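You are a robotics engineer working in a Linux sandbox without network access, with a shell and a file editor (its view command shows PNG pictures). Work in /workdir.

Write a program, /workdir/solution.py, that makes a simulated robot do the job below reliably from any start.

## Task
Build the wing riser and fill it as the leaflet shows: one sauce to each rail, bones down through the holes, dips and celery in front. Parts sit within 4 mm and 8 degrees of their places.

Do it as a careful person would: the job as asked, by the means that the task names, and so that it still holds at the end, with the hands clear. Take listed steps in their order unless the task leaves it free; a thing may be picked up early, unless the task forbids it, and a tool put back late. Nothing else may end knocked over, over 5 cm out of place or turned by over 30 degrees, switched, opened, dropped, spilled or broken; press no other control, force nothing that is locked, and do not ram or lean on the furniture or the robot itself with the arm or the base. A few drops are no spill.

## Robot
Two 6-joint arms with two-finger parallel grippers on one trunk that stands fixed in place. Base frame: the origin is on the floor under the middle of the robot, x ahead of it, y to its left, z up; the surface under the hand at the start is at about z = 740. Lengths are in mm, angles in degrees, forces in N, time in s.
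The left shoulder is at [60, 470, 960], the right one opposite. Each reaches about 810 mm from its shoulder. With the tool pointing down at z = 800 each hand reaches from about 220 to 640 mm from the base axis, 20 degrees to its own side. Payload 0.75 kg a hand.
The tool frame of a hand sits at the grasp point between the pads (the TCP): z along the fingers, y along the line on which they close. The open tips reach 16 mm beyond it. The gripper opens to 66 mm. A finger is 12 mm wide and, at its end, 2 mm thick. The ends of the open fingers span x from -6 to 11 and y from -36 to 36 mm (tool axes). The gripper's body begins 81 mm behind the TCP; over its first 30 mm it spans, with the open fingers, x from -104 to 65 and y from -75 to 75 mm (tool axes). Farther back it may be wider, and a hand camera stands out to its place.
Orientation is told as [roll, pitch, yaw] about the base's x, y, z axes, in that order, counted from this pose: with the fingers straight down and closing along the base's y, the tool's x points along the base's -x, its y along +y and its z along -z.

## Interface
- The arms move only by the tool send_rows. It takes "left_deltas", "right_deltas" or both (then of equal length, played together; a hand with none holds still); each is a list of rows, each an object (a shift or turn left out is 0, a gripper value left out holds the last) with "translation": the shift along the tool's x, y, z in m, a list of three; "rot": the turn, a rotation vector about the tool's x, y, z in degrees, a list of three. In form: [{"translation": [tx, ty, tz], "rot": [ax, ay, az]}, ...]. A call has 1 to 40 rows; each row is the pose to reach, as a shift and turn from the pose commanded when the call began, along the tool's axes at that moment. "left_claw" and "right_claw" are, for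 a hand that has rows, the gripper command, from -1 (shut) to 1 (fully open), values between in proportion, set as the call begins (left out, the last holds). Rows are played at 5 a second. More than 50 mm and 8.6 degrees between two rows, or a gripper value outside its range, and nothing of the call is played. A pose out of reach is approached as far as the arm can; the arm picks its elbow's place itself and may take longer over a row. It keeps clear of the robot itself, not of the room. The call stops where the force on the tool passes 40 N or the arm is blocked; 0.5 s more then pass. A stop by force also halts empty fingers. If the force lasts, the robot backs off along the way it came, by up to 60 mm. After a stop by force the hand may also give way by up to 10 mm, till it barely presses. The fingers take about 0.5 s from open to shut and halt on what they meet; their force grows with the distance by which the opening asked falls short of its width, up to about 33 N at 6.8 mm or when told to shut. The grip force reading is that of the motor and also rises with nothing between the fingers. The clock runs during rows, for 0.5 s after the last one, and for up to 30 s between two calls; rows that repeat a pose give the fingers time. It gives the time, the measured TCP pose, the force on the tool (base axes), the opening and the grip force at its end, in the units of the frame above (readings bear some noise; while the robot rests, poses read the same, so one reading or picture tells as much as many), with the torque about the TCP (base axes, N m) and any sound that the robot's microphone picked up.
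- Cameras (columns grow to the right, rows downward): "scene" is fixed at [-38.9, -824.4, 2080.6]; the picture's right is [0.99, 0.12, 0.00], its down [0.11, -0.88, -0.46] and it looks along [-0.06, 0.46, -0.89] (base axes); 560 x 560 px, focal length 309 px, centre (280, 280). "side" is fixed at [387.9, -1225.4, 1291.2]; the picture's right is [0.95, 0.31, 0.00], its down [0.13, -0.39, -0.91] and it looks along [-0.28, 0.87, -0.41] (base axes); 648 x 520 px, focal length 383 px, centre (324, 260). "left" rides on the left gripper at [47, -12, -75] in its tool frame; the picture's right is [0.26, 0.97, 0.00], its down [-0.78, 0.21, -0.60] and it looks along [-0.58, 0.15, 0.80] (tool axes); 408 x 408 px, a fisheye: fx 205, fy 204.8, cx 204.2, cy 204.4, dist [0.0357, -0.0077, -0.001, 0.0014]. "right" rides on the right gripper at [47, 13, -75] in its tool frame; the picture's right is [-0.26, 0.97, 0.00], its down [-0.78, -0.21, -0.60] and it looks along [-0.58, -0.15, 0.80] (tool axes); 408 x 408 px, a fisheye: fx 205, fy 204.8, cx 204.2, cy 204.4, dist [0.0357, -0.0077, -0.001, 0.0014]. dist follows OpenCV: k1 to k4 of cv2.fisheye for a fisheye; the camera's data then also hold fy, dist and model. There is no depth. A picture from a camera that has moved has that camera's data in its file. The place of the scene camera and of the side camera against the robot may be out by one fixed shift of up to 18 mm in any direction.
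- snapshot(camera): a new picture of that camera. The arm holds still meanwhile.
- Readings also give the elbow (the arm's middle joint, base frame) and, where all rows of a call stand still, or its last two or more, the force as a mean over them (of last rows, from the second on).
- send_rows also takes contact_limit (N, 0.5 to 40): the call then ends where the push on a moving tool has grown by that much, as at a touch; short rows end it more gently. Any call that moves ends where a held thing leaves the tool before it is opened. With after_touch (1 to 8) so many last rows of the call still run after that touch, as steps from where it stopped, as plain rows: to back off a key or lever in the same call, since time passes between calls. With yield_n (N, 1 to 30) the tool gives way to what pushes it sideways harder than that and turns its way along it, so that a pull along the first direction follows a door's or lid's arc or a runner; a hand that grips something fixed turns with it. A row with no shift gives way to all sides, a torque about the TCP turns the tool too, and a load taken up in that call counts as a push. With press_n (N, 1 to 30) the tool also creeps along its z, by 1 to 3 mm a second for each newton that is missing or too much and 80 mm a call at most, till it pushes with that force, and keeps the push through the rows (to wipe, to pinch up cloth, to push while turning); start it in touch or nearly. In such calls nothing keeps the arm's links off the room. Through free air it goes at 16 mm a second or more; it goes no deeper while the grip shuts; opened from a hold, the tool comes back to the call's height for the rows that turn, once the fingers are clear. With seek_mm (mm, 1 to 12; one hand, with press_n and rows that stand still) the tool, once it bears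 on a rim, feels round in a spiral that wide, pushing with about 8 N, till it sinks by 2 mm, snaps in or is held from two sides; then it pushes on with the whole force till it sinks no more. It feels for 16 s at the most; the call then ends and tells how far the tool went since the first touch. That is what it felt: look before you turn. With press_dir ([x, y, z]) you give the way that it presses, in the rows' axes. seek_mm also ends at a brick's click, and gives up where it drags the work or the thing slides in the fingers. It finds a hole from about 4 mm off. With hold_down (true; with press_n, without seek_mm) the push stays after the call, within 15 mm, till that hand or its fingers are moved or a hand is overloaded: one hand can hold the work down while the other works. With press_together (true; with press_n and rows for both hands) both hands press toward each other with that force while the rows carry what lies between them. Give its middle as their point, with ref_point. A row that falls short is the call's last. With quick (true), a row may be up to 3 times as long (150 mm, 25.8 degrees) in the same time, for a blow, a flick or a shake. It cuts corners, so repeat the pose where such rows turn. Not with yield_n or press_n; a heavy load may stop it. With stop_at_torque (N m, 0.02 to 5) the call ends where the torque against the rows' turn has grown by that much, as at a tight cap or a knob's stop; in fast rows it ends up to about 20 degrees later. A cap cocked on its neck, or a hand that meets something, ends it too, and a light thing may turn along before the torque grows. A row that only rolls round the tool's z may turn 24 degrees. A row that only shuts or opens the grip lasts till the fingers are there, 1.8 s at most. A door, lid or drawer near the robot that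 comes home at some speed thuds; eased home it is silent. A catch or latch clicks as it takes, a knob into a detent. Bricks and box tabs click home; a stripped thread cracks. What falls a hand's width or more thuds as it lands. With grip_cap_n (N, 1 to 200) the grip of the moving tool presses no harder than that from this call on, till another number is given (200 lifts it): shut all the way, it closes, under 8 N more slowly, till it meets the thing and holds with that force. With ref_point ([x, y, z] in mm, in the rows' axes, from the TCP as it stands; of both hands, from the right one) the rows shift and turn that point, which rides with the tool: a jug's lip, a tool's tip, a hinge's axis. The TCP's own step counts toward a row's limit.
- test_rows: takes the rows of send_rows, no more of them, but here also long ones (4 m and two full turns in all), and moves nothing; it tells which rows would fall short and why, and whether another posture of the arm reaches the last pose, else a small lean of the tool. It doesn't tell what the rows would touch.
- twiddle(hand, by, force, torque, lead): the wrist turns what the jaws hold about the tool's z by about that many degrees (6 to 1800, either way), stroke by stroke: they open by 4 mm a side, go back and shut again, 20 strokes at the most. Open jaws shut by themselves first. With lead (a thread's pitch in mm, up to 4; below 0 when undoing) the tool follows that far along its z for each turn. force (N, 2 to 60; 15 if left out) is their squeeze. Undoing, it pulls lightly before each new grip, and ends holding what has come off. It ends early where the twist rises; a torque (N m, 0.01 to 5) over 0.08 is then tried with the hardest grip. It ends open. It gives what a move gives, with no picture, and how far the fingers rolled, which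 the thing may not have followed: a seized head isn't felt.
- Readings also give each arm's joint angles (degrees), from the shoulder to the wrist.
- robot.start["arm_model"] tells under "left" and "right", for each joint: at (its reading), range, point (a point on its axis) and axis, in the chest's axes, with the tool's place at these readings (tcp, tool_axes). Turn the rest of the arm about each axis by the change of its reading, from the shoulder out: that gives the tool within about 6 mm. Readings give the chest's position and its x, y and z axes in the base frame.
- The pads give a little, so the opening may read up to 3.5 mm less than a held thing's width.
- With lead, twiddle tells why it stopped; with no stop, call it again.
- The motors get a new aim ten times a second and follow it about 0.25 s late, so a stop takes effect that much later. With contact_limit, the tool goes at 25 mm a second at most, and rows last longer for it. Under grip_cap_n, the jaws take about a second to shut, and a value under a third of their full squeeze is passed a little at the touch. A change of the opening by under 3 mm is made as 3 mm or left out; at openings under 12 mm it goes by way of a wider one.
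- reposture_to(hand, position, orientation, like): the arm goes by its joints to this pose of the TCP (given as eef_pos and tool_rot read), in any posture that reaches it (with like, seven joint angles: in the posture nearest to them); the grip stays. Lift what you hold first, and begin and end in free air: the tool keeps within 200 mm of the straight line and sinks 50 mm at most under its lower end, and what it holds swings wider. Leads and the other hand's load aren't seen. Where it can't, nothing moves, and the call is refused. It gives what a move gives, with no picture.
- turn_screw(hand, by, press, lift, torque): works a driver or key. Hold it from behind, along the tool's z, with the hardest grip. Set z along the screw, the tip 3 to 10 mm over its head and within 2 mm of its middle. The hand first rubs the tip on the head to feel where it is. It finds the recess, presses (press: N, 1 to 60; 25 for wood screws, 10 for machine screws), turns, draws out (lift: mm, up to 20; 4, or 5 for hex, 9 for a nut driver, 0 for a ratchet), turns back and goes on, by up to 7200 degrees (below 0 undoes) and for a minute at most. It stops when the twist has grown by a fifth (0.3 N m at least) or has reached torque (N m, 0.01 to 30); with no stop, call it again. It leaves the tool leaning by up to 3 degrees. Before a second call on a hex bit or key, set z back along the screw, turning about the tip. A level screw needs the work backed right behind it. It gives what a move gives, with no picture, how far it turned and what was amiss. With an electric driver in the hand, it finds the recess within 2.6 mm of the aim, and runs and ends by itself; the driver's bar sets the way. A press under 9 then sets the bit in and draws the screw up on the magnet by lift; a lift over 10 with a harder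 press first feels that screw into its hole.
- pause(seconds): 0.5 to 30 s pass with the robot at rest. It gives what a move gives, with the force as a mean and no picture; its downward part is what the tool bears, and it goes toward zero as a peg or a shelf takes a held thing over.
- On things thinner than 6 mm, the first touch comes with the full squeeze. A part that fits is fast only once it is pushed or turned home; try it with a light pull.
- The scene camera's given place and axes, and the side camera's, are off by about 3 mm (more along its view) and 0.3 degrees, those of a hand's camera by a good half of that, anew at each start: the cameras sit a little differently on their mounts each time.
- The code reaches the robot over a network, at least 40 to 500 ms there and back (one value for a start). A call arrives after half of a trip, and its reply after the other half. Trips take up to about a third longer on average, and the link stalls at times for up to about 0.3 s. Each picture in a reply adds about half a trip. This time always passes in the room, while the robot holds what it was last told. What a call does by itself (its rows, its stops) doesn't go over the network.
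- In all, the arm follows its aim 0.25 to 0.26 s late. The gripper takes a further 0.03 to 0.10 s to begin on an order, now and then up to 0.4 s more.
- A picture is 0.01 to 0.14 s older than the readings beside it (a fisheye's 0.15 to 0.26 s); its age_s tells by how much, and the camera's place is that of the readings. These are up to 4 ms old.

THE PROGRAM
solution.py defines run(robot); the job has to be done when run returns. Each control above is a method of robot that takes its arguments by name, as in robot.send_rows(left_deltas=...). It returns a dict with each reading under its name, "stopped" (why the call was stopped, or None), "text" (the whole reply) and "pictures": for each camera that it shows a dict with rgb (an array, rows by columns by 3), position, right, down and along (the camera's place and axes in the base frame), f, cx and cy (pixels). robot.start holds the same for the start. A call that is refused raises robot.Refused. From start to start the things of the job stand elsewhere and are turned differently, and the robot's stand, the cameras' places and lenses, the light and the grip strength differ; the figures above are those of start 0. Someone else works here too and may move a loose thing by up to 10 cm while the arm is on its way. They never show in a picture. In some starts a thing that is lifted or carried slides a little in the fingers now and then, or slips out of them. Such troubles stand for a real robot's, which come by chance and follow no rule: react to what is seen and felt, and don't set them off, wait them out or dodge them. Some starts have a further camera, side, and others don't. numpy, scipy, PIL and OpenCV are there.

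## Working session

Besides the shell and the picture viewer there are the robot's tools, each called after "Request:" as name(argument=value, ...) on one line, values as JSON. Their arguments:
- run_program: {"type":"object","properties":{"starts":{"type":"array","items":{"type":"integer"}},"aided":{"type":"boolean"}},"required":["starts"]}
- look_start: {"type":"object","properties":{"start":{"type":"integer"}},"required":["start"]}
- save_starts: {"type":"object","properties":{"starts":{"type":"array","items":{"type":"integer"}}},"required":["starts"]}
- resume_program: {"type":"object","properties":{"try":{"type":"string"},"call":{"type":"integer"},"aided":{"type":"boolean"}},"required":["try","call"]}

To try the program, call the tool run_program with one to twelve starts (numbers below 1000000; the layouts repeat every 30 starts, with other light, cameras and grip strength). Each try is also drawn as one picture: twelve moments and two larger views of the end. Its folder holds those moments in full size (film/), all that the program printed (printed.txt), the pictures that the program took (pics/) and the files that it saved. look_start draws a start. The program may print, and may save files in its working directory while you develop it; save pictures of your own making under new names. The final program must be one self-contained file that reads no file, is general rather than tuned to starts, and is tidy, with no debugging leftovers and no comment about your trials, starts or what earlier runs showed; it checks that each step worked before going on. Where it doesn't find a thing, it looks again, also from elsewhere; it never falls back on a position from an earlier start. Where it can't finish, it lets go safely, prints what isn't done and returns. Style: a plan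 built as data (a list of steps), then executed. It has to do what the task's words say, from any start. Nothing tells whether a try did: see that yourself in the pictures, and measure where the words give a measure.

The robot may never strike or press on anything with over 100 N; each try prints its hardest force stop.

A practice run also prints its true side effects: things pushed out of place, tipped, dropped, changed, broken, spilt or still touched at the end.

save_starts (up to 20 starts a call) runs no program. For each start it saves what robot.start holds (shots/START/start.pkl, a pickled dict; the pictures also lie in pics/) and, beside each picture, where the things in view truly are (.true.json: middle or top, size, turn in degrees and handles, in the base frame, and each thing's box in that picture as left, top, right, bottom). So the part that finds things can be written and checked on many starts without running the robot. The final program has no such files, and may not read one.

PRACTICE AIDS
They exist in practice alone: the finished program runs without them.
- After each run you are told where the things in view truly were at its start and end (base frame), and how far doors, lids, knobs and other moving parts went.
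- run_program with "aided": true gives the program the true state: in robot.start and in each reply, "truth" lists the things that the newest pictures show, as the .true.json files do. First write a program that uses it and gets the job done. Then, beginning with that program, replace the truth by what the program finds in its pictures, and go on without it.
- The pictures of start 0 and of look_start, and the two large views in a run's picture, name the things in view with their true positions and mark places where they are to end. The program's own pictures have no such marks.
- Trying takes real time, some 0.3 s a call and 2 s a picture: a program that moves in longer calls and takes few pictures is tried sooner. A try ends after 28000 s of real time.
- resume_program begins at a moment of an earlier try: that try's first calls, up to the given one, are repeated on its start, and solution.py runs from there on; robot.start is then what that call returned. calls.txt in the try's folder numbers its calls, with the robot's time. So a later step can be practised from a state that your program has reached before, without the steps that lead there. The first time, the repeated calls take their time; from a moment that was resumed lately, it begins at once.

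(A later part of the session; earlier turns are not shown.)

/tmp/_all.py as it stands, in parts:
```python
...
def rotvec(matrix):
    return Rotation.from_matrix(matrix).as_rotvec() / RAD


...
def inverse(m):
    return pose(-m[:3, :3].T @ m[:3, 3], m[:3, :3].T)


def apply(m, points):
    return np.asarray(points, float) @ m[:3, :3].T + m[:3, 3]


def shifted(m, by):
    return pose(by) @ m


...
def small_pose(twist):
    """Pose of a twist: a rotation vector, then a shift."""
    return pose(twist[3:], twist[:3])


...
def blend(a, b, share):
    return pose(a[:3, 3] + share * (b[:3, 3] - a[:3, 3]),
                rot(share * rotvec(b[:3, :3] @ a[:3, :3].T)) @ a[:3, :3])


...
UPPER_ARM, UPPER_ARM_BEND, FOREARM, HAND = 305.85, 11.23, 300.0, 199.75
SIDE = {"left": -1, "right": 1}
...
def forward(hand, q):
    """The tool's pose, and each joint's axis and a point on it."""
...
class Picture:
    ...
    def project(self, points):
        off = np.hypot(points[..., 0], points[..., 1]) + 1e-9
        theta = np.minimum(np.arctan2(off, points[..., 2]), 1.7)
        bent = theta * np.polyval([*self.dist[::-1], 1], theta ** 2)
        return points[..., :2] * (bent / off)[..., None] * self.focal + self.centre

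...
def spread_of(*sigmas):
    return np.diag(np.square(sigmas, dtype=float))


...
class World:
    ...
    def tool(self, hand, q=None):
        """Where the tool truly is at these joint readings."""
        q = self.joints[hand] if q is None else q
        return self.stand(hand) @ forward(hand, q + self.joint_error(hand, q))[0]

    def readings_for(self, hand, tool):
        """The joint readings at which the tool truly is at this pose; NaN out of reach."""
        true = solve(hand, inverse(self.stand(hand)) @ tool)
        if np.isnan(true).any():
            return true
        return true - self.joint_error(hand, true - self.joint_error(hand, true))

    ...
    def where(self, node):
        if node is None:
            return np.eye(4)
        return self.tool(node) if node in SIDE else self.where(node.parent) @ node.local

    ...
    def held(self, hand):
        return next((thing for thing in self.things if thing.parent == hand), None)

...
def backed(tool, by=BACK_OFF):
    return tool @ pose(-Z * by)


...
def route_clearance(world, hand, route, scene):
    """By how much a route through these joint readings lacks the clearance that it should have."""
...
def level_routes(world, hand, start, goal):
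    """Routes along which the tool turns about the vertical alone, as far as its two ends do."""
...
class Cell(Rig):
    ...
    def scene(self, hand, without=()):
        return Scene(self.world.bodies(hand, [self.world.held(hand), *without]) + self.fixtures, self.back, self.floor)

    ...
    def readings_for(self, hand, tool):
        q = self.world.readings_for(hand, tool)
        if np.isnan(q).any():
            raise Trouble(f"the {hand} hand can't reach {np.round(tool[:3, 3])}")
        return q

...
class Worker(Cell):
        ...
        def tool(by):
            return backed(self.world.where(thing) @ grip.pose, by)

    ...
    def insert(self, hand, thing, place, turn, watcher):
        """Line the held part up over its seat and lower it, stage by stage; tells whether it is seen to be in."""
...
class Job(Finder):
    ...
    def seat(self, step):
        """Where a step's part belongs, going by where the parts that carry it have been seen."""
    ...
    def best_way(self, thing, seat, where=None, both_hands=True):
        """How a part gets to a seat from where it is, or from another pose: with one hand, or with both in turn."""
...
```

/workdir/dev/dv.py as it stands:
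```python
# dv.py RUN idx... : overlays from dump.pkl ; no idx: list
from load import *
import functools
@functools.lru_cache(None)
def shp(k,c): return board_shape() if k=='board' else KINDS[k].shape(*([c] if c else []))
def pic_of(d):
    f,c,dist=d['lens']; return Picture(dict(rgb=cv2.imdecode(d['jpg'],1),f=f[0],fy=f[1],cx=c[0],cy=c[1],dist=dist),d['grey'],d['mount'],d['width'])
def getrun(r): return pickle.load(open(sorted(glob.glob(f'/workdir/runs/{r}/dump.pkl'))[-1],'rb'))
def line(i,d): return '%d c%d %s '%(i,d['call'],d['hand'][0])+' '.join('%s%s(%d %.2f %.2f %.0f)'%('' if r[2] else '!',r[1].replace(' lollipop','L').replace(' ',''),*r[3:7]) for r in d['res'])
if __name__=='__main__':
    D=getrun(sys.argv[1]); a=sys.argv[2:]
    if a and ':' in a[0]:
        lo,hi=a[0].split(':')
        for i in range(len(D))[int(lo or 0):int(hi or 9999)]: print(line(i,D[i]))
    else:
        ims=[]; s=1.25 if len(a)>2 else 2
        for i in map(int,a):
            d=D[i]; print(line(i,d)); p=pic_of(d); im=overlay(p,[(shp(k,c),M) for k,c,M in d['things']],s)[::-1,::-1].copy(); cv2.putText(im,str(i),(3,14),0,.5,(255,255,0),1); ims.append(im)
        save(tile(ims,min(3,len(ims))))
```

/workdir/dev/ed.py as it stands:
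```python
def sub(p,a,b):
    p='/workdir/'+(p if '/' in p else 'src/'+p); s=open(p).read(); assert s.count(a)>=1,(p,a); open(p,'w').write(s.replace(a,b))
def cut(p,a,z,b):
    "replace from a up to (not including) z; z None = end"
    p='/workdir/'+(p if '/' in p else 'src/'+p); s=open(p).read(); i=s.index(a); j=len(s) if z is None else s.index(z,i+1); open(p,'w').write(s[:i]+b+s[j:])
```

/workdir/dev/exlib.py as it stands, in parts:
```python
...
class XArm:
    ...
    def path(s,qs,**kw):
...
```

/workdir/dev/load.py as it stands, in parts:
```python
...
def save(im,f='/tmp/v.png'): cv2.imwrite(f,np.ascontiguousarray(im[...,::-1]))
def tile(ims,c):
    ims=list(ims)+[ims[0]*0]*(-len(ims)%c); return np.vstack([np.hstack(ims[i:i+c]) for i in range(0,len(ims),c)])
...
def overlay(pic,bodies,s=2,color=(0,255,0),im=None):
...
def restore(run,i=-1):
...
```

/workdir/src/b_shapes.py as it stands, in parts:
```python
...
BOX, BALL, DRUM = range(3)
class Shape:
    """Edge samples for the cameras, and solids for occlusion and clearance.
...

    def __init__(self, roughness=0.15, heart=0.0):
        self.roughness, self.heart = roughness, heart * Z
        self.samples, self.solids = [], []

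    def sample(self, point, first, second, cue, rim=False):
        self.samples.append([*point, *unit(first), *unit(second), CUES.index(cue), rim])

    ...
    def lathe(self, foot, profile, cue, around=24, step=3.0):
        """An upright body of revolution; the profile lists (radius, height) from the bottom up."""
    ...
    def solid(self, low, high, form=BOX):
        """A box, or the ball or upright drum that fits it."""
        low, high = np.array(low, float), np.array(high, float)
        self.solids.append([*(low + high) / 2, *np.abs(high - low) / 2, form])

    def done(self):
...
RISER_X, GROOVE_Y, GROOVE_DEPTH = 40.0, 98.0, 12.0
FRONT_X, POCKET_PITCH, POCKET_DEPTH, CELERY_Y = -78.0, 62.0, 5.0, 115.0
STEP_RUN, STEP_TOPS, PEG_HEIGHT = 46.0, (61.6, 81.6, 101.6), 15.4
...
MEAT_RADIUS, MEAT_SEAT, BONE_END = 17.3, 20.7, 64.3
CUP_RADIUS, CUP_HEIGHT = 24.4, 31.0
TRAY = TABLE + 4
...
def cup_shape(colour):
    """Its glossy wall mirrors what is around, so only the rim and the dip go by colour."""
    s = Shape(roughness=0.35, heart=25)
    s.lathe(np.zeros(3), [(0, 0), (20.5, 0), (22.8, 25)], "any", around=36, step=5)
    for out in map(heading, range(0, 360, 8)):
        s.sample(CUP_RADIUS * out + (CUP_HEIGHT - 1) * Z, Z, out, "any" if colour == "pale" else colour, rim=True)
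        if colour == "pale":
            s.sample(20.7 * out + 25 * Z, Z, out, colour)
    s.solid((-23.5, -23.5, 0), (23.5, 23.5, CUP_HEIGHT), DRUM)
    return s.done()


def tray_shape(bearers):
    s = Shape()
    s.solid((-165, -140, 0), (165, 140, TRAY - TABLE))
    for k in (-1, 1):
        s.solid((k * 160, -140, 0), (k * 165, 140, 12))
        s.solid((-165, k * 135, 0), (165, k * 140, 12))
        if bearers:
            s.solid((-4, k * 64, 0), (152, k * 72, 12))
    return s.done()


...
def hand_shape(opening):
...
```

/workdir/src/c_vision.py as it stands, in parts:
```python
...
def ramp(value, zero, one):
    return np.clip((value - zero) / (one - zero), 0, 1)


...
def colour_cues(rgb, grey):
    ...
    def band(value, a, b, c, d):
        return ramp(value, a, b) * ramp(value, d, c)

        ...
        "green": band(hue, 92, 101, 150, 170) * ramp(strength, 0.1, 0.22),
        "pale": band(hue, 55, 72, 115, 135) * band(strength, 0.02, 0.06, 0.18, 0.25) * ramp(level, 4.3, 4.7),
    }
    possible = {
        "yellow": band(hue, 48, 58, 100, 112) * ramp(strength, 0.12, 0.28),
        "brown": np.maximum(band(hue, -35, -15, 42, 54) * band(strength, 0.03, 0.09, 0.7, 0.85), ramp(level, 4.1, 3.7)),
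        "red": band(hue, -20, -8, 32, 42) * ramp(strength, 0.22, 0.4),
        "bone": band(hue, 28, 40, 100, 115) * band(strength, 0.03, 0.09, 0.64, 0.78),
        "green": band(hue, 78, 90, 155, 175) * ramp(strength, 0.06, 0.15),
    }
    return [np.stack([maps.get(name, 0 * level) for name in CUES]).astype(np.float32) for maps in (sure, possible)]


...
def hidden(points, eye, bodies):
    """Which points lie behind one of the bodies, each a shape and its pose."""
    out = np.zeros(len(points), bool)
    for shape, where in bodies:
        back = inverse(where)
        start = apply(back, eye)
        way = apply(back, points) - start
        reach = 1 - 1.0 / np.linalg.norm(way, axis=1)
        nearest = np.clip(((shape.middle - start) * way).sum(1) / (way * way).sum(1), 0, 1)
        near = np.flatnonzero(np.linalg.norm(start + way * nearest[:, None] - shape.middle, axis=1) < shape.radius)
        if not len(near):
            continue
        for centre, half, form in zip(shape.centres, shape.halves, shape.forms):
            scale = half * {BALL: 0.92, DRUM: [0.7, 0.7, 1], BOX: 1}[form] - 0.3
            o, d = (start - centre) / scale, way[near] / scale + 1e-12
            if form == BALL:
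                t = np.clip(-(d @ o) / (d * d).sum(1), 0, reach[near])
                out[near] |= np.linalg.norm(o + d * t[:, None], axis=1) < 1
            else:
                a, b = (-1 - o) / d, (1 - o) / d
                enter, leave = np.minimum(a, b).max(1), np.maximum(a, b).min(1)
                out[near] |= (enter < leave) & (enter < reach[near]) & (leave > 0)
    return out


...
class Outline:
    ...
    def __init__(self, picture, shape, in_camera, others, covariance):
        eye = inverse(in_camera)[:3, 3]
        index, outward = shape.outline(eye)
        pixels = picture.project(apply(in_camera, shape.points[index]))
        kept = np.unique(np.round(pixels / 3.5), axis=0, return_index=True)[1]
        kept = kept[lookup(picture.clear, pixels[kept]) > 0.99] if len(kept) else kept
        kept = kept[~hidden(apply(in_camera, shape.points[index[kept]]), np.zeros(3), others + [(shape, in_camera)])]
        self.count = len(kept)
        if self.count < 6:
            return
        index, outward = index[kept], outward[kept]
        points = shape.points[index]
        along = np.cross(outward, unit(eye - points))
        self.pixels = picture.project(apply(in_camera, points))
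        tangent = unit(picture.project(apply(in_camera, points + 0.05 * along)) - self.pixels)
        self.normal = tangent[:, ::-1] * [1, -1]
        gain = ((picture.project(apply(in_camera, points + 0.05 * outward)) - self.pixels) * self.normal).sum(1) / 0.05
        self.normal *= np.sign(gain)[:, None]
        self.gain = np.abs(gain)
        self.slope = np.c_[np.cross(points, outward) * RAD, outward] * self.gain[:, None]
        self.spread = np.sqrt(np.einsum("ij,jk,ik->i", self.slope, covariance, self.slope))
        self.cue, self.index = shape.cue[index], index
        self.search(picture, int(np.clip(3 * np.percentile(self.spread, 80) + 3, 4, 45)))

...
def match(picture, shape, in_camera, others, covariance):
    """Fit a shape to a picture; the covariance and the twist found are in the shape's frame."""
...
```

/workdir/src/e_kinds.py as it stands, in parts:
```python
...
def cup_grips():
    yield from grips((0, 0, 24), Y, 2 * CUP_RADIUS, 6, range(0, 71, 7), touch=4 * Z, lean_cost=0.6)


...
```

```bash
cd /workdir/dev; python3 - <<'E'
from ed import *
sub('b_shapes.py','-78.0, 62.0, 5.0, 115.0','-78.0, 62.0, 4.0, 115.0')
sub('b_shapes.py','CUP_RADIUS, CUP_HEIGHT = 24.4, 31.0','CUP_RADIUS, CUP_HEIGHT = 24.9, 31.6')
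sub('b_shapes.py','[(0, 0), (20.5, 0), (22.8, 25)]','[(0, 0), (20.7, 0), (23.4, 25)]')
sub('e_kinds.py','Y, 2 * CUP_RADIUS, 6,','Y, 48.8, 6,')
E
cat > /tmp/lr.py <<'E'
import sys; sys.path.insert(0,'/workdir/dev')
from load import *
for run,i in (('020_start0',3),('020_start18',6),('020_start11',6)):
    job=restore(run,i); W=job.world; h=[h for h in SIDE if W.held(h)][0]; t=W.held(h); step=job.todo[0]
    way=job.best_way(t,job.seat(step)); tool=shifted(job.seat(step)@way.turn,Z*24)@inverse(t.local); goal=W.readings_for(h,tool)
    print(run,h,W.joints[h],goal,W.where(t)[:3,3],tool[:3,3],rotvec(tool[:3,:3]@W.tool(h)[:3,:3].T))
    for r in level_routes(W,h,W.joints[h],goal): print('  ',route_clearance(W,h,r,job.scene(h)))
    ends=[backed(W.tool(h,q),HAND) for q in (W.joints[h],goal)]
    print(np.array([W.readings_for(h,backed(blend(*[shifted(e,Z*15) for e in ends],s),-HAND)) for s in np.linspace(0,1,9)]))
E
python3 /tmp/lr.py; grep -m3 TEXT ../runs/020_start0/log.txt;  grep -m3 TEXT ../runs/020_start18/log.txt; sed -n 78,90p ../runs/020_start0/calls.txt | cut -c1-200
```

```text
020_start0 right [11.97 42.85 81.65  1.6  84.17  4.02] [  60.88   57.01   50.63  -20.49   49.05 -135.11] [ 450.94 -384.26  763.94] [429.31  71.11 807.22] [   0.31    0.45 -161.1 ]
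[[  11.97   41.2    81.49    1.59   85.99    4.07]
 [  18.36   39.04   85.29   14.05   81.37   25.81]
 [  24.99   37.93   87.04   24.87   73.38   46.77]
 [  31.69   37.85   86.8    32.58   62.97   67.64]
 [  38.27   38.83   84.55   35.41   51.46   90.22]
 [  44.59   40.89   80.21   30.39   40.9   117.87]
 [  50.5    44.14   73.56   14.51   35.02  154.11]
 [  55.94   48.83   64.07   -6.33   38.21 -166.5 ]
 [  60.88   55.74   50.16  -19.98   50.69 -135.89]]
020_start18 left [ 49.61  61.01  37.97   4.02  86.01 103.42] [  52.03   48.68   62.72   -4.06   61.41 -131.97] [428.14  25.94 778.66] [425.53  22.18 807.63] [-10.5   -5.12 119.11]
[[  49.61   60.13   36.83    4.01   88.04  103.48]
 [  49.89   57.95   41.18    4.9    83.9   118.39]
 [  50.18   56.05   44.97    5.26   79.88  133.33]
 [  50.47   54.34   48.38    5.03   76.05  148.41]
 [  50.77   52.77   51.5     4.21   72.49  163.7 ]
 [  51.07   51.31   54.4     2.81   69.33  179.29]
 [  51.38   49.94   57.11    0.9    66.68 -164.81]
 [  51.7    48.65   59.67   -1.41   64.64 -148.62]
 [  52.02   47.42   62.1    -3.95   63.27 -132.21]]
020_start11 right [61.82 69.02 20.88  9.62 52.22 -8.83] [59.77   nan   nan   nan   nan   nan] [377.82 188.14 828.8 ] [372.74 169.43 805.32] [-7.56  0.15 20.86]
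78 100.4 s send_rows
79 102.1 s send_rows
80 102.3 s snapshot
81 102.8 s test_rows
82 103.9 s send_rows
83 104.3 s snapshot
84 104.8 s test_rows
85 105.9 s send_rows
86 106.3 s snapshot
87 106.8 s test_rows
88 107.9 s send_rows
89 108.3 s snapshot
90 108.8 s test_rows
numpy/linalg/_linalg.py:2431: RuntimeWarning: invalid value encountered in det
  r = _umath_linalg.det(a, signature=signature)
Traceback (most recent call last):
  File "/tmp/lr.py", line 7, in <module>
    for r in level_routes(W,h,W.joints[h],goal): print('  ',route_clearance(W,h,r,job.scene(h)))
             ~~~~~~~~~~~~^^^^^^^^^^^^^^^^^^^^^^
  File "/tmp/_all.py", line 1182, in level_routes
    stations.insert(2, shifted(blend(stations[1], stations[2], 0.5), -X * inward))
                               ~~~~~^^^^^^^^^^^^^^^^^^^^^^^^^^^^^^^
  File "/tmp/_all.py", line 94, in blend
    rot(share * rotvec(b[:3, :3] @ a[:3, :3].T)) @ a[:3, :3])
                ~~~~~~^^^^^^^^^^^^^^^^^^^^^^^^^
  File "/tmp/_all.py", line 38, in rotvec
    return Rotation.from_matrix(matrix).as_rotvec() / RAD
           ~~~~~~~~~~~~~~~~~~~~^^^^^^^^
  File "scipy/spatial/transform/_rotation.pyx", line 1159, in scipy.spatial.transform._rotation.Rotation.from_matrix
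numpy.linalg.LinAlgError: SVD did not converge
```

```bash
cd /workdir/dev; cat > /tmp/lr.py <<'E'
import sys; sys.path.insert(0,'/workdir/dev')
from dv import *
run=sys.argv[1]; D=getrun(run); h=sys.argv[2]
for i in range(int(sys.argv[3]),int(sys.argv[4])):
    d=D[i]; B=[M for k,c_,M in d['things'] if k=='board'][0]; M=[M for k,c_,M in d['things'] if k=='cup' and c_=='pale'][0]
    r=[r for r in d['res'] if r[1]=='pale cup'][-1:]
    print(i,d['hand'][0],d['joints'][h],forward(h,d['joints'][h])[0][:3,3].round(1),(inverse(B)@M)[:3,3].round(1),(inverse(B)@M)[:2,2].round(2),[(x[2],x[3],round(x[4],2),round(x[5],2)) for x in r])
E
python3 /tmp/lr.py 020_start4 right 24 50 | sed 's/np.float[0-9]*//g'; python3 /tmp/lr.py 020_start11 right 28 42| sed 's/np.float[0-9]*//g'; grep TEXT ../runs/020_start11/log.txt | cut -c1-200 | head
```

```text
24 r [50.88 65.22 41.58  0.34 36.62  4.85] [503.4  76.3 784.6] [-75.2  -1.2   5.3] [-0.  0.] [(False, 33, (0.88), (0.28))]
25 l [50.88 65.22 41.58  0.34 36.62  4.85] [503.4  76.3 784.6] [-79.4   0.9   3.8] [-0.07  0.04] [(True, 50, (0.98), 1.0)]
26 r [50.64 61.62 51.54  3.05 26.17  2.24] [499.2  72.9 780.8] [-76.2  -3.4   1.3] [ 0.06 -0.01] [(True, 34, (0.76), (0.79))]
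27 l [50.64 61.62 51.54  3.05 26.17  2.24] [499.2  72.9 780.8] [-77.5  -2.5   0.9] [ 0.07 -0.01] [(True, 31, (0.45), 1.0)]
28 r [50.77 64.31 43.54  0.58 35.17  2.54] [503.   74.4 784.8] [-77.5   1.    4.2] [-0.  0.] [(True, 39, (0.72), (0.88))]
29 l [50.77 64.31 43.54  0.58 35.17  2.54] [503.   74.4 784.8] [-77.6   1.3   4.2] [-0. -0.] [(True, 47, (0.74), 1.0)]
30 r [50.7  63.77 44.3   1.53 34.05  1.5 ] [503.2  76.1 788.5] [-79.7   1.7   7.9] [ 0.02 -0.01] [(True, 42, (0.6), (0.83))]
31 l [50.7  63.77 44.3   1.53 34.05  1.5 ] [503.2  76.1 788.5] [-80.3   2.1   7.8] [ 0.02 -0.01] [(True, 33, (0.7), 1.0)]
32 r [50.78 64.33 43.13  1.2  36.79  1.38] [500.1  73.2 784.2] [-72.7  -5.4   4.7] [-0.04  0.04] [(True, 26, (0.88), (0.62))]
33 l [50.78 64.33 43.13  1.2  36.79  1.38] [500.1  73.2 784.2] [-72.9  -5.1   4. ] [-0.05  0.05] [(True, 44, (0.55), 1.0)]
34 r [50.91 63.35 46.75  0.08 30.55  2.57] [503.3  75.9 783.8] [-76.3  -1.1   3.6] [-0.01  0.  ] [(False, 45, (0.82), (0.5))]
35 l [50.91 63.35 46.75  0.08 30.55  2.57] [503.3  75.9 783.8] [-80.3   2.5   3.2] [-0.03 -0.04] [(True, 47, (1.0), 1.0)]
36 r [50.13 62.65 47.74  5.03 30.75 -0.56] [502.2  73.4 785.3] [-78.1   1.2   4.3] [ 0.01 -0.01] [(True, 29, (0.62), (0.91))]
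37 l [50.13 62.65 47.74  5.03 30.75 -0.56] [502.2  73.4 785.3] [-78.1   1.2   4.4] [ 0.01 -0.01] [(True, 45, (1.0), 1.0)]
38 r [50.12 63.49 47.69  5.86 29.56 -1.28] [502.   74.7 778.1] [-79.7   1.1  -2.3] [ 0.01 -0.01] [(False, 31, (0.84), (0.48))]
39 l [50.12 63.49 47.69  5.86 29.56 -1.28] [502.   74.7 778.1] [-78.7   0.3  -2.3] [-0.02  0.02] [(True, 30, (1.0), 1.0)]
40 r [50.14 62.14 47.53  5.6  31.67 -1.06] [501.1  74.3 791.1] [-73.6  -3.7  12.4] [0.01 0.02] [(True, 27, (0.7), (0.71))]
41 l [50.14 62.14 47.53  5.6  31.67 -1.06] [501.1  74.3 791.1] [-73.6  -3.7  12.4] [0.01 0.02] [(False, 32, (0.34), 1.0)]
42 r [50.16 64.36 44.3   6.4  32.5  -3.95] [503.1  79.7 785.2] [-78.9  -0.4   5.9] [ 0.04 -0.03] [(True, 43, (0.74), (0.7))]
43 l [50.16 64.36 44.3   6.4  32.5  -3.95] [503.1  79.7 785.2] [-78.8  -0.4   5.9] [ 0.04 -0.03] [(False, 33, (0.33), 1.0)]
44 r [49.96 66.74 38.36  5.8  37.86 -3.34] [506.8  81.  786.8] [-79.5   2.6   7.5] [ 0.01 -0.01] [(False, 37, (0.81), (0.38))]
45 l [49.96 66.74 38.36  5.8  37.86 -3.34] [506.8  81.  786.8] [-83.3   4.8   3.5] [0.01 0.03] [(True, 44, (0.98), 1.0)]
46 r [50.64 63.4  44.47  2.45 34.32 -0.97] [502.1  76.5 791.3] [-79.1   1.    8.4] [ 0. -0.] [(False, 32, (0.69), (0.46))]
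47 l [50.64 63.4  44.47  2.45 34.32 -0.97] [502.1  76.5 791.3] [-79.4   1.2   8.6] [ 0.01 -0.01] [(True, 46, (0.87), 1.0)]
48 r [50.33 63.86 44.27  3.91 35.01 -2.86] [501.2  74.2 785.7] [-76.8  -0.3   2.5] [0. 0.] [(False, 34, (0.74), (0.09))]
49 l [50.33 63.86 44.27  3.91 35.01 -2.86] [501.2  74.2 785.7] [-77.1   0.1   2.5] [ 0.01 -0.  ] [(True, 46, (0.96), 1.0)]
28 r [ 62.02  61.28  50.27  10.12  26.48 -10.17] [376.8 159.8 794.5] [-77.2  62.1   6.5] [-0. -0.] [(False, 28, (0.46), (0.03))]
29 l [ 62.02  61.28  50.27  10.12  26.48 -10.17] [376.8 159.8 794.5] [-77.6  62.6   7.4] [-0.    0.02] [(True, 46, (0.87), 1.0)]
30 r [ 62.06  62.04  51.8   12.57  21.95 -11.85] [377.  162.5 785.2] [-78.   66.7  -1.6] [-0.   -0.02] [(False, 23, (0.61), (0.0))]
31 l [ 62.06  62.04  51.8   12.57  21.95 -11.85] [377.  162.5 785.2] [-78.7  64.   -1.2] [0.01 0.04] [(True, 34, (0.97), 1.0)]
32 r [62.18 60.68 50.72  9.34 27.93 -9.95] [373.6 156.8 795.2] [-81.4  52.3   9.1] [-0.08 -0.1 ] [(True, 45, (0.8), (0.66))]
33 l [62.18 60.68 50.72  9.34 27.93 -9.95] [373.6 156.8 795.2] [-81.4  52.3   9.1] [-0.08 -0.1 ] [(False, 14, (0.07), 1.0)]
34 r [61.44 69.3  21.18  9.55 51.99 -8.5 ] [382.9 177.8 851.5] [-70.1  72.2  64.8] [-0.04 -0.07] [(True, 44, (0.75), (0.75))]
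35 l [61.44 69.3  21.18  9.55 51.99 -8.5 ] [382.9 177.8 851.5] [-70.1  72.2  64.8] [-0.04 -0.07] [(False, 26, (0.04), (0.08))]
36 r [61.58 69.3  19.91  9.9  52.11 -8.71] [381.9 181.8 860.9] [-71.   77.4  73.8] [-0.04 -0.1 ] [(True, 43, (0.86), (0.83))]
37 l [61.58 69.3  19.91  9.9  52.11 -8.71] [381.9 181.8 860.9] [-71.   77.4  73.8] [-0.04 -0.1 ] [(False, 30, (0.3), (0.1))]
38 r [61.66 69.1  18.55  9.58 53.58 -8.79] [381.2 181.9 870.2] [-71.4  77.4  82.7] [-0.05 -0.1 ] [(True, 44, (0.84), (0.71))]
39 l [61.66 69.1  18.55  9.58 53.58 -8.79] [381.2 181.9 870.2] [-71.4  77.4  82.7] [-0.05 -0.1 ] [(False, 31, (0.29), (0.11))]
40 r [61.66 69.02 20.72  9.73 52.6  -8.9 ] [379.8 179.5 857.3] [-72.4  76.2  69. ] [-0.02 -0.12] [(True, 48, (0.81), (0.89))]
41 l [61.66 69.02 20.72  9.73 52.6  -8.9 ] [379.8 179.5 857.3] [-72.4  76.2  69. ] [-0.02 -0.12] [(False, 29, (0.48), (0.1))]
  TEXT 118 test_rows left hand would fall short: row 19, 20, 21, 22 (row 19: the arm would meet the robot's body; short by 34.0 mm and 16.0 degrees; no clear posture reaches the last pose from here; i
  TEXT 119 test_rows left hand would fall short: row 17, 18, 19, 20, 21, 22, 23 (row 17: the arm would meet the robot's body; short by 30.0 mm and 13.0 degrees; no clear posture reaches the last pose 
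  TEXT 120 test_rows left hand would fall short: row 14, 15, 16, 17, 18, 19, 20 (row 14: the arm would meet the robot's body; short by 10.0 mm and 7.0 degrees; no clear posture reaches the last pose f
  TEXT 121 test_rows left hand would fall short: row 21 (row 21: the arm would meet the robot's body; short by 45.0 mm and 9.0 degrees; no clear posture reaches the last pose from here; it does with t
  TEXT 122 test_rows left hand would fall short: row 19, 20, 21, 22 (row 19: the arm would meet the robot's body; short by 11.0 mm and 9.0 degrees; no clear posture reaches the last pose from here; it
  TEXT 123 test_rows left hand would fall short: row 36, 37, 38, 39 (row 36: the arm would meet the robot's body; short by 32.0 mm and 7.0 degrees; no clear posture reaches the last pose from here; it
  TEXT 124 test_rows left hand would fall short: row 17, 18, 19, 20, 21 (row 17: the arm would meet the robot's body; short by 9.0 mm and 9.0 degrees; no clear posture reaches the last pose from here;
  TEXT 125 test_rows left hand would fall short: row 17, 18, 19, 20, 21, 22 (row 17: the arm would meet the robot's body; short by 11.0 mm and 7.0 degrees; no clear posture reaches the last pose from 
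  TEXT 126 test_rows left hand would fall short: row 32, 33 (row 32: the arm would meet the robot's body; short by 9.0 mm and 1.0 degrees; no clear posture reaches the last pose from here; it does wit
  TEXT 127 test_rows left hand would fall short: row 31, 32, 33, 34, 35, 36 (row 31: the arm would meet the robot's body; short by 14.0 mm and 9.0 degrees; no clear posture reaches the last pose from 
```

```bash
cd /workdir/dev; cat > /tmp/cv.py <<'E'
import sys; sys.path.insert(0,'/workdir/dev')
from dv import *
ims=[]
for a in sys.argv[1:]:
    run,i,col=a.split(':'); d=getrun('020_start'+run)[int(i)]; p=pic_of(d); M=[M for k,c_,M in d['things'] if k=='cup' and c_==col][0]
    s=3; im=cv2.resize(cv2.convertScaleAbs(p.rgb,alpha=1.1),None,fx=s,fy=s,interpolation=cv2.INTER_CUBIC)
    overlay(p,[(shp('cup',col),M)],s,im=im)
    u=np.clip(((p.project(apply(M,(0,0,15)))+.5)*s).astype(int),190,408*s-190); ims.append(im[u[1]-190:u[1]+190,u[0]-190:u[0]+190][::-1,::-1])
save(tile(ims,4))
E
python3 /tmp/cv.py 4:21:pale 4:30:pale 4:32:pale 4:34:pale 4:41:pale 11:28:pale 11:32:pale 18:28:pale 18:29:pale 18:31:pale 15:72:pale 15:73:pale
```

```text
(no output)
```

View /tmp/v.png

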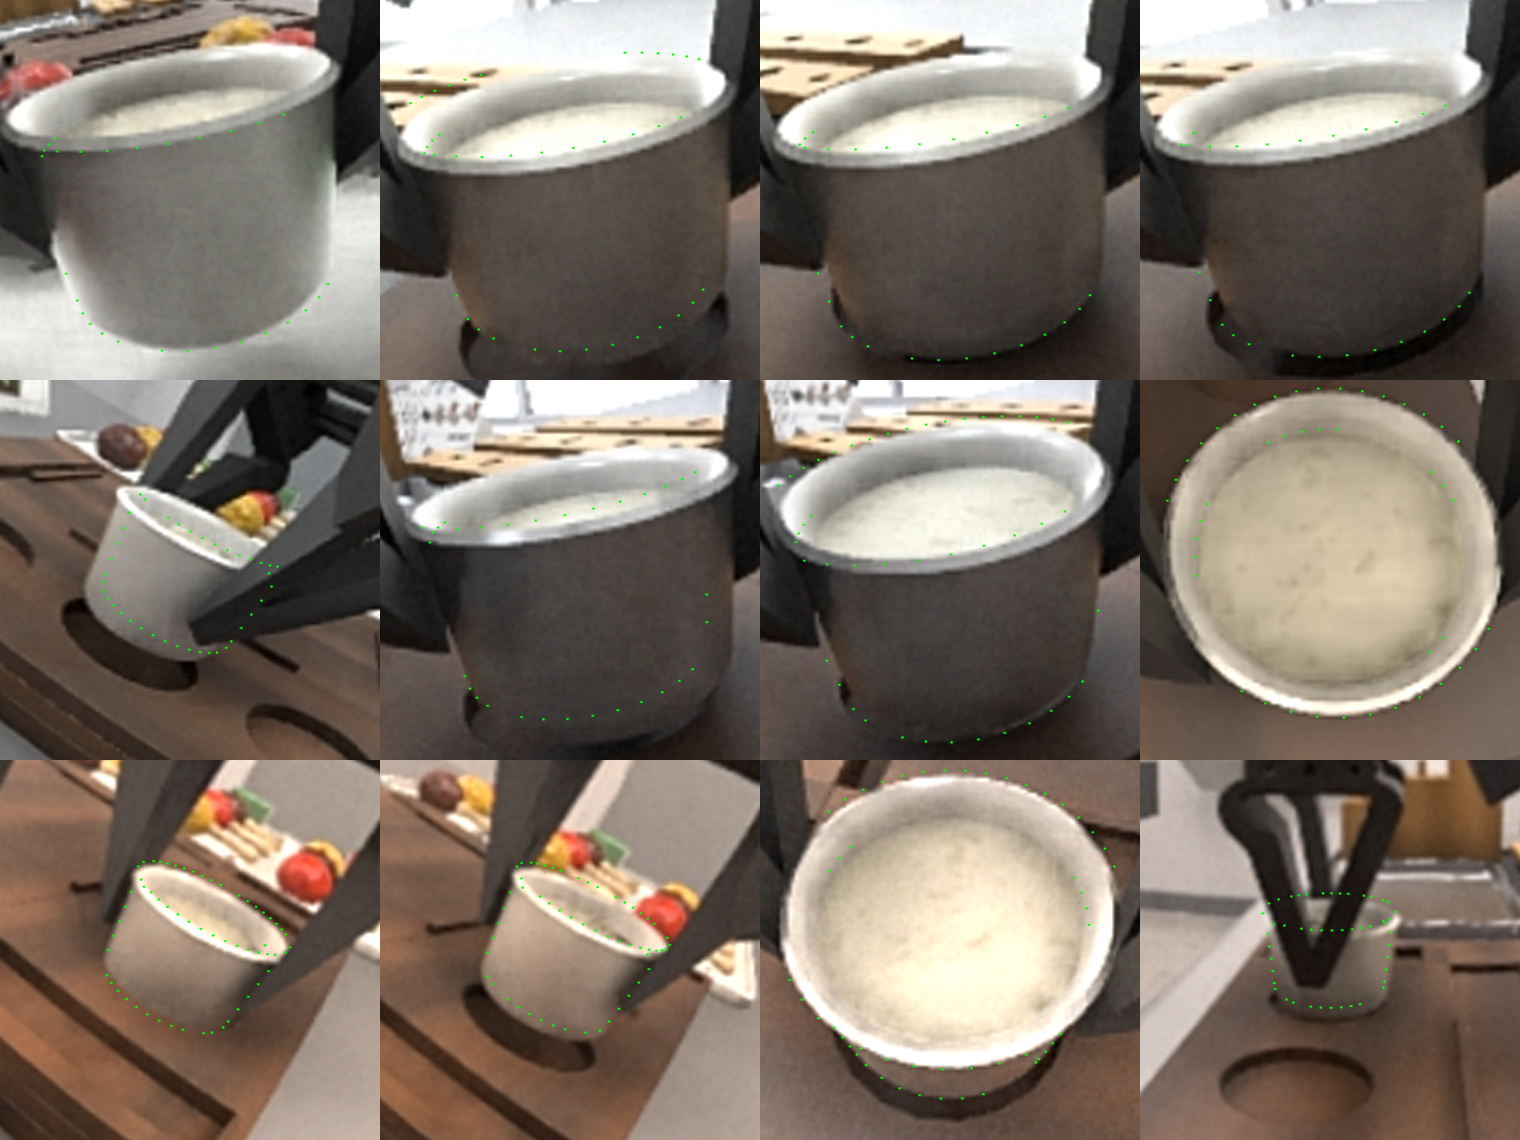

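```bash
cd /workdir/dev; python3 - <<'E'
from ed import *
sub('b_shapes.py','''    def __init__(self, roughness=0.15, heart=0.0):
        self.roughness, self.heart = roughness, heart * Z''','''    def __init__(self, roughness=0.15, heart=0.0, hollow=False):
        self.roughness, self.heart, self.hollow = roughness, heart * Z, hollow''')
cut('b_shapes.py','    s = Shape(roughness=0.35, heart=25)','def tray_shape','''    s = Shape(roughness=0.35, heart=25, hollow=True)
    s.lathe(np.zeros(3), [(0, 0), (20.7, 0), (23.4, 25)], "any", around=36, step=5)
    bead = [(24.2, 29.2), (24.8, 29.7), (25, 30.6), (24.6, 31.4), (23.7, CUP_HEIGHT), (22.8, 31.4), (22.4, 30.6)]
    s.lathe(np.zeros(3), bead, "any" if colour == "pale" else colour, around=45)
    for out in map(heading, range(0, 360, 8)) if colour == "pale" else ():
        s.sample(20.9 * out + 25 * Z, Z + 0.3 * out, out, colour)
    s.solid((-23.5, -23.5, 0), (23.5, 23.5, CUP_HEIGHT), DRUM)
    return s.done()


''')
sub('b_shapes.py','CUP_RADIUS, CUP_HEIGHT = 24.9, 31.6','CUP_HEIGHT = 31.8')
cut('c_vision.py','            scale = half * {BALL','    return out\n','''            scale = half * {BALL: 0.92, DRUM: [0.92, 0.92, 1], BOX: 1}[form] - 0.3
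            o, d = (start - centre) / scale, way[near] / scale + 1e-12
            a, b = (-1 - o) / d, (1 - o) / d
            enter, leave = np.minimum(a, b).max(1), np.maximum(a, b).min(1)
            if form != BOX:
                o, d = (o, d) if form == BALL else (o[:2], d[:, :2])
                middle = -(d @ o) / (d * d).sum(1)
                chord = np.sqrt(np.maximum(middle ** 2 - (o @ o - 1) / (d * d).sum(1), 0))
                enter, leave = np.maximum(enter, middle - chord), np.minimum(leave, middle + chord)
            out[near] |= (enter < leave) & (enter < reach[near]) & (leave > 0)
''')
sub('c_vision.py','others + [(shape, in_camera)])]','others + [(shape, in_camera)] * (not shape.hollow))]')
sub('c_vision.py','''        "green": band(hue, 78, 90, 155, 175) * ramp(strength, 0.06, 0.15),
''','''        "green": band(hue, 78, 90, 155, 175) * ramp(strength, 0.06, 0.15),
        "pale": ramp(strength, 0.34, 0.25) * ramp(level, 4.2, 4.6),
''')
E
grep -n "CUP_RADIUS" ../src/*; cat > /tmp/cb.py <<'E'
import sys; sys.path.insert(0,'/workdir/dev')
from dv import *
ims=[]
rng=np.random.default_rng(1)
for a in sys.argv[1:]:
    run,i,col=a.split(':'); d=getrun('020_start'+run)[int(i)]; p=pic_of(d); M=[M for k,c_,M in d['things'] if k=='cup' and c_==col][0]
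    others=[(shp(k2,c2),M2) for k2,c2,M2 in d['things'] if M2 is not M]+[(hand_shape(round(d['other'][0])),d['other'][1])]
    own=np.linalg.norm(M[:3,3])<125
    sh=shp('cup',col); cov=spread_of(3,3,0.1,3,3,3); R=[]
    for k in range(8):
        M0=M@small_pose(rng.standard_normal(6)*[2,2,0,2,2,2]*(k>0)); f=match(p,sh,M0,others,cov)
        R.append((M0@small_pose(f.twist),f))
    P=np.array([apply(r[0],(0,0,15)) for r in R]); print(a,[ '%d %.2f %.2f'%r[1][2:5] for r in R[:4]],P.std(0))
    M=max(R,key=lambda r:r[1].edges*r[1].seen)[0]
    s=3; im=cv2.resize(cv2.convertScaleAbs(p.rgb,alpha=1.1),None,fx=s,fy=s,interpolation=cv2.INTER_CUBIC)
    overlay(p,[(sh,M)],s,im=im)
    u=np.clip(((p.project(apply(M,(0,0,15)))+.5)*s).astype(int),190,408*s-190); ims.append(im[u[1]-190:u[1]+190,u[0]-190:u[0]+190][::-1,::-1])
save(tile(ims,4))
E
python3 /tmp/cb.py 4:21:pale 4:30:pale 4:32:pale 4:34:pale 4:41:pale 11:28:pale 3:50:red 18:28:pale 18:29:pale 3:62:green 15:72:pale 15:73:pale
```

```text
4:21:pale ['56 0.98 0.87', '58 0.97 0.91', '60 0.92 0.88', '60 0.95 0.94'] [0.11 0.45 0.79]
4:30:pale ['64 0.69 0.92', '62 0.69 0.92', '60 0.75 1.00', '57 0.74 0.86'] [0.11 0.55 1.06]
4:32:pale ['54 0.89 0.98', '62 0.89 1.00', '58 0.86 0.93', '52 0.81 1.00'] [0.49 0.73 1.98]
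4:34:pale ['51 0.88 1.00', '54 0.83 1.00', '54 0.83 0.87', '55 0.82 0.85'] [0.88 1.22 3.5 ]
4:41:pale ['52 1.00 0.99', '51 0.94 1.00', '53 0.94 1.00', '51 0.98 1.00'] [0.15 0.68 1.59]
11:28:pale ['61 0.75 0.69', '60 0.60 1.00', '61 0.74 0.82', '62 0.73 0.84'] [0.81 1.65 2.07]
3:50:red ['49 0.98 1.00', '49 0.98 1.00', '51 0.98 1.00', '53 0.98 1.00'] [0.02 0.03 0.2 ]
18:28:pale ['44 0.98 1.00', '46 1.00 1.00', '46 0.96 1.00', '45 1.00 1.00'] [0.2  0.17 0.74]
18:29:pale ['45 0.91 1.00', '42 0.93 1.00', '41 0.98 1.00', '41 0.83 1.00'] [0.29 0.48 0.9 ]
3:62:green ['47 1.00 1.00', '48 1.00 1.00', '48 0.96 1.00', '48 1.00 1.00'] [0.08 0.04 0.24]
15:72:pale ['54 0.96 1.00', '61 0.87 1.00', '61 0.95 1.00', '57 0.98 1.00'] [0.49 0.71 3.32]
15:73:pale ['37 0.86 1.00', '39 0.79 0.67', '37 0.78 1.00', '39 0.79 1.00'] [0.06 0.35 0.76]
```

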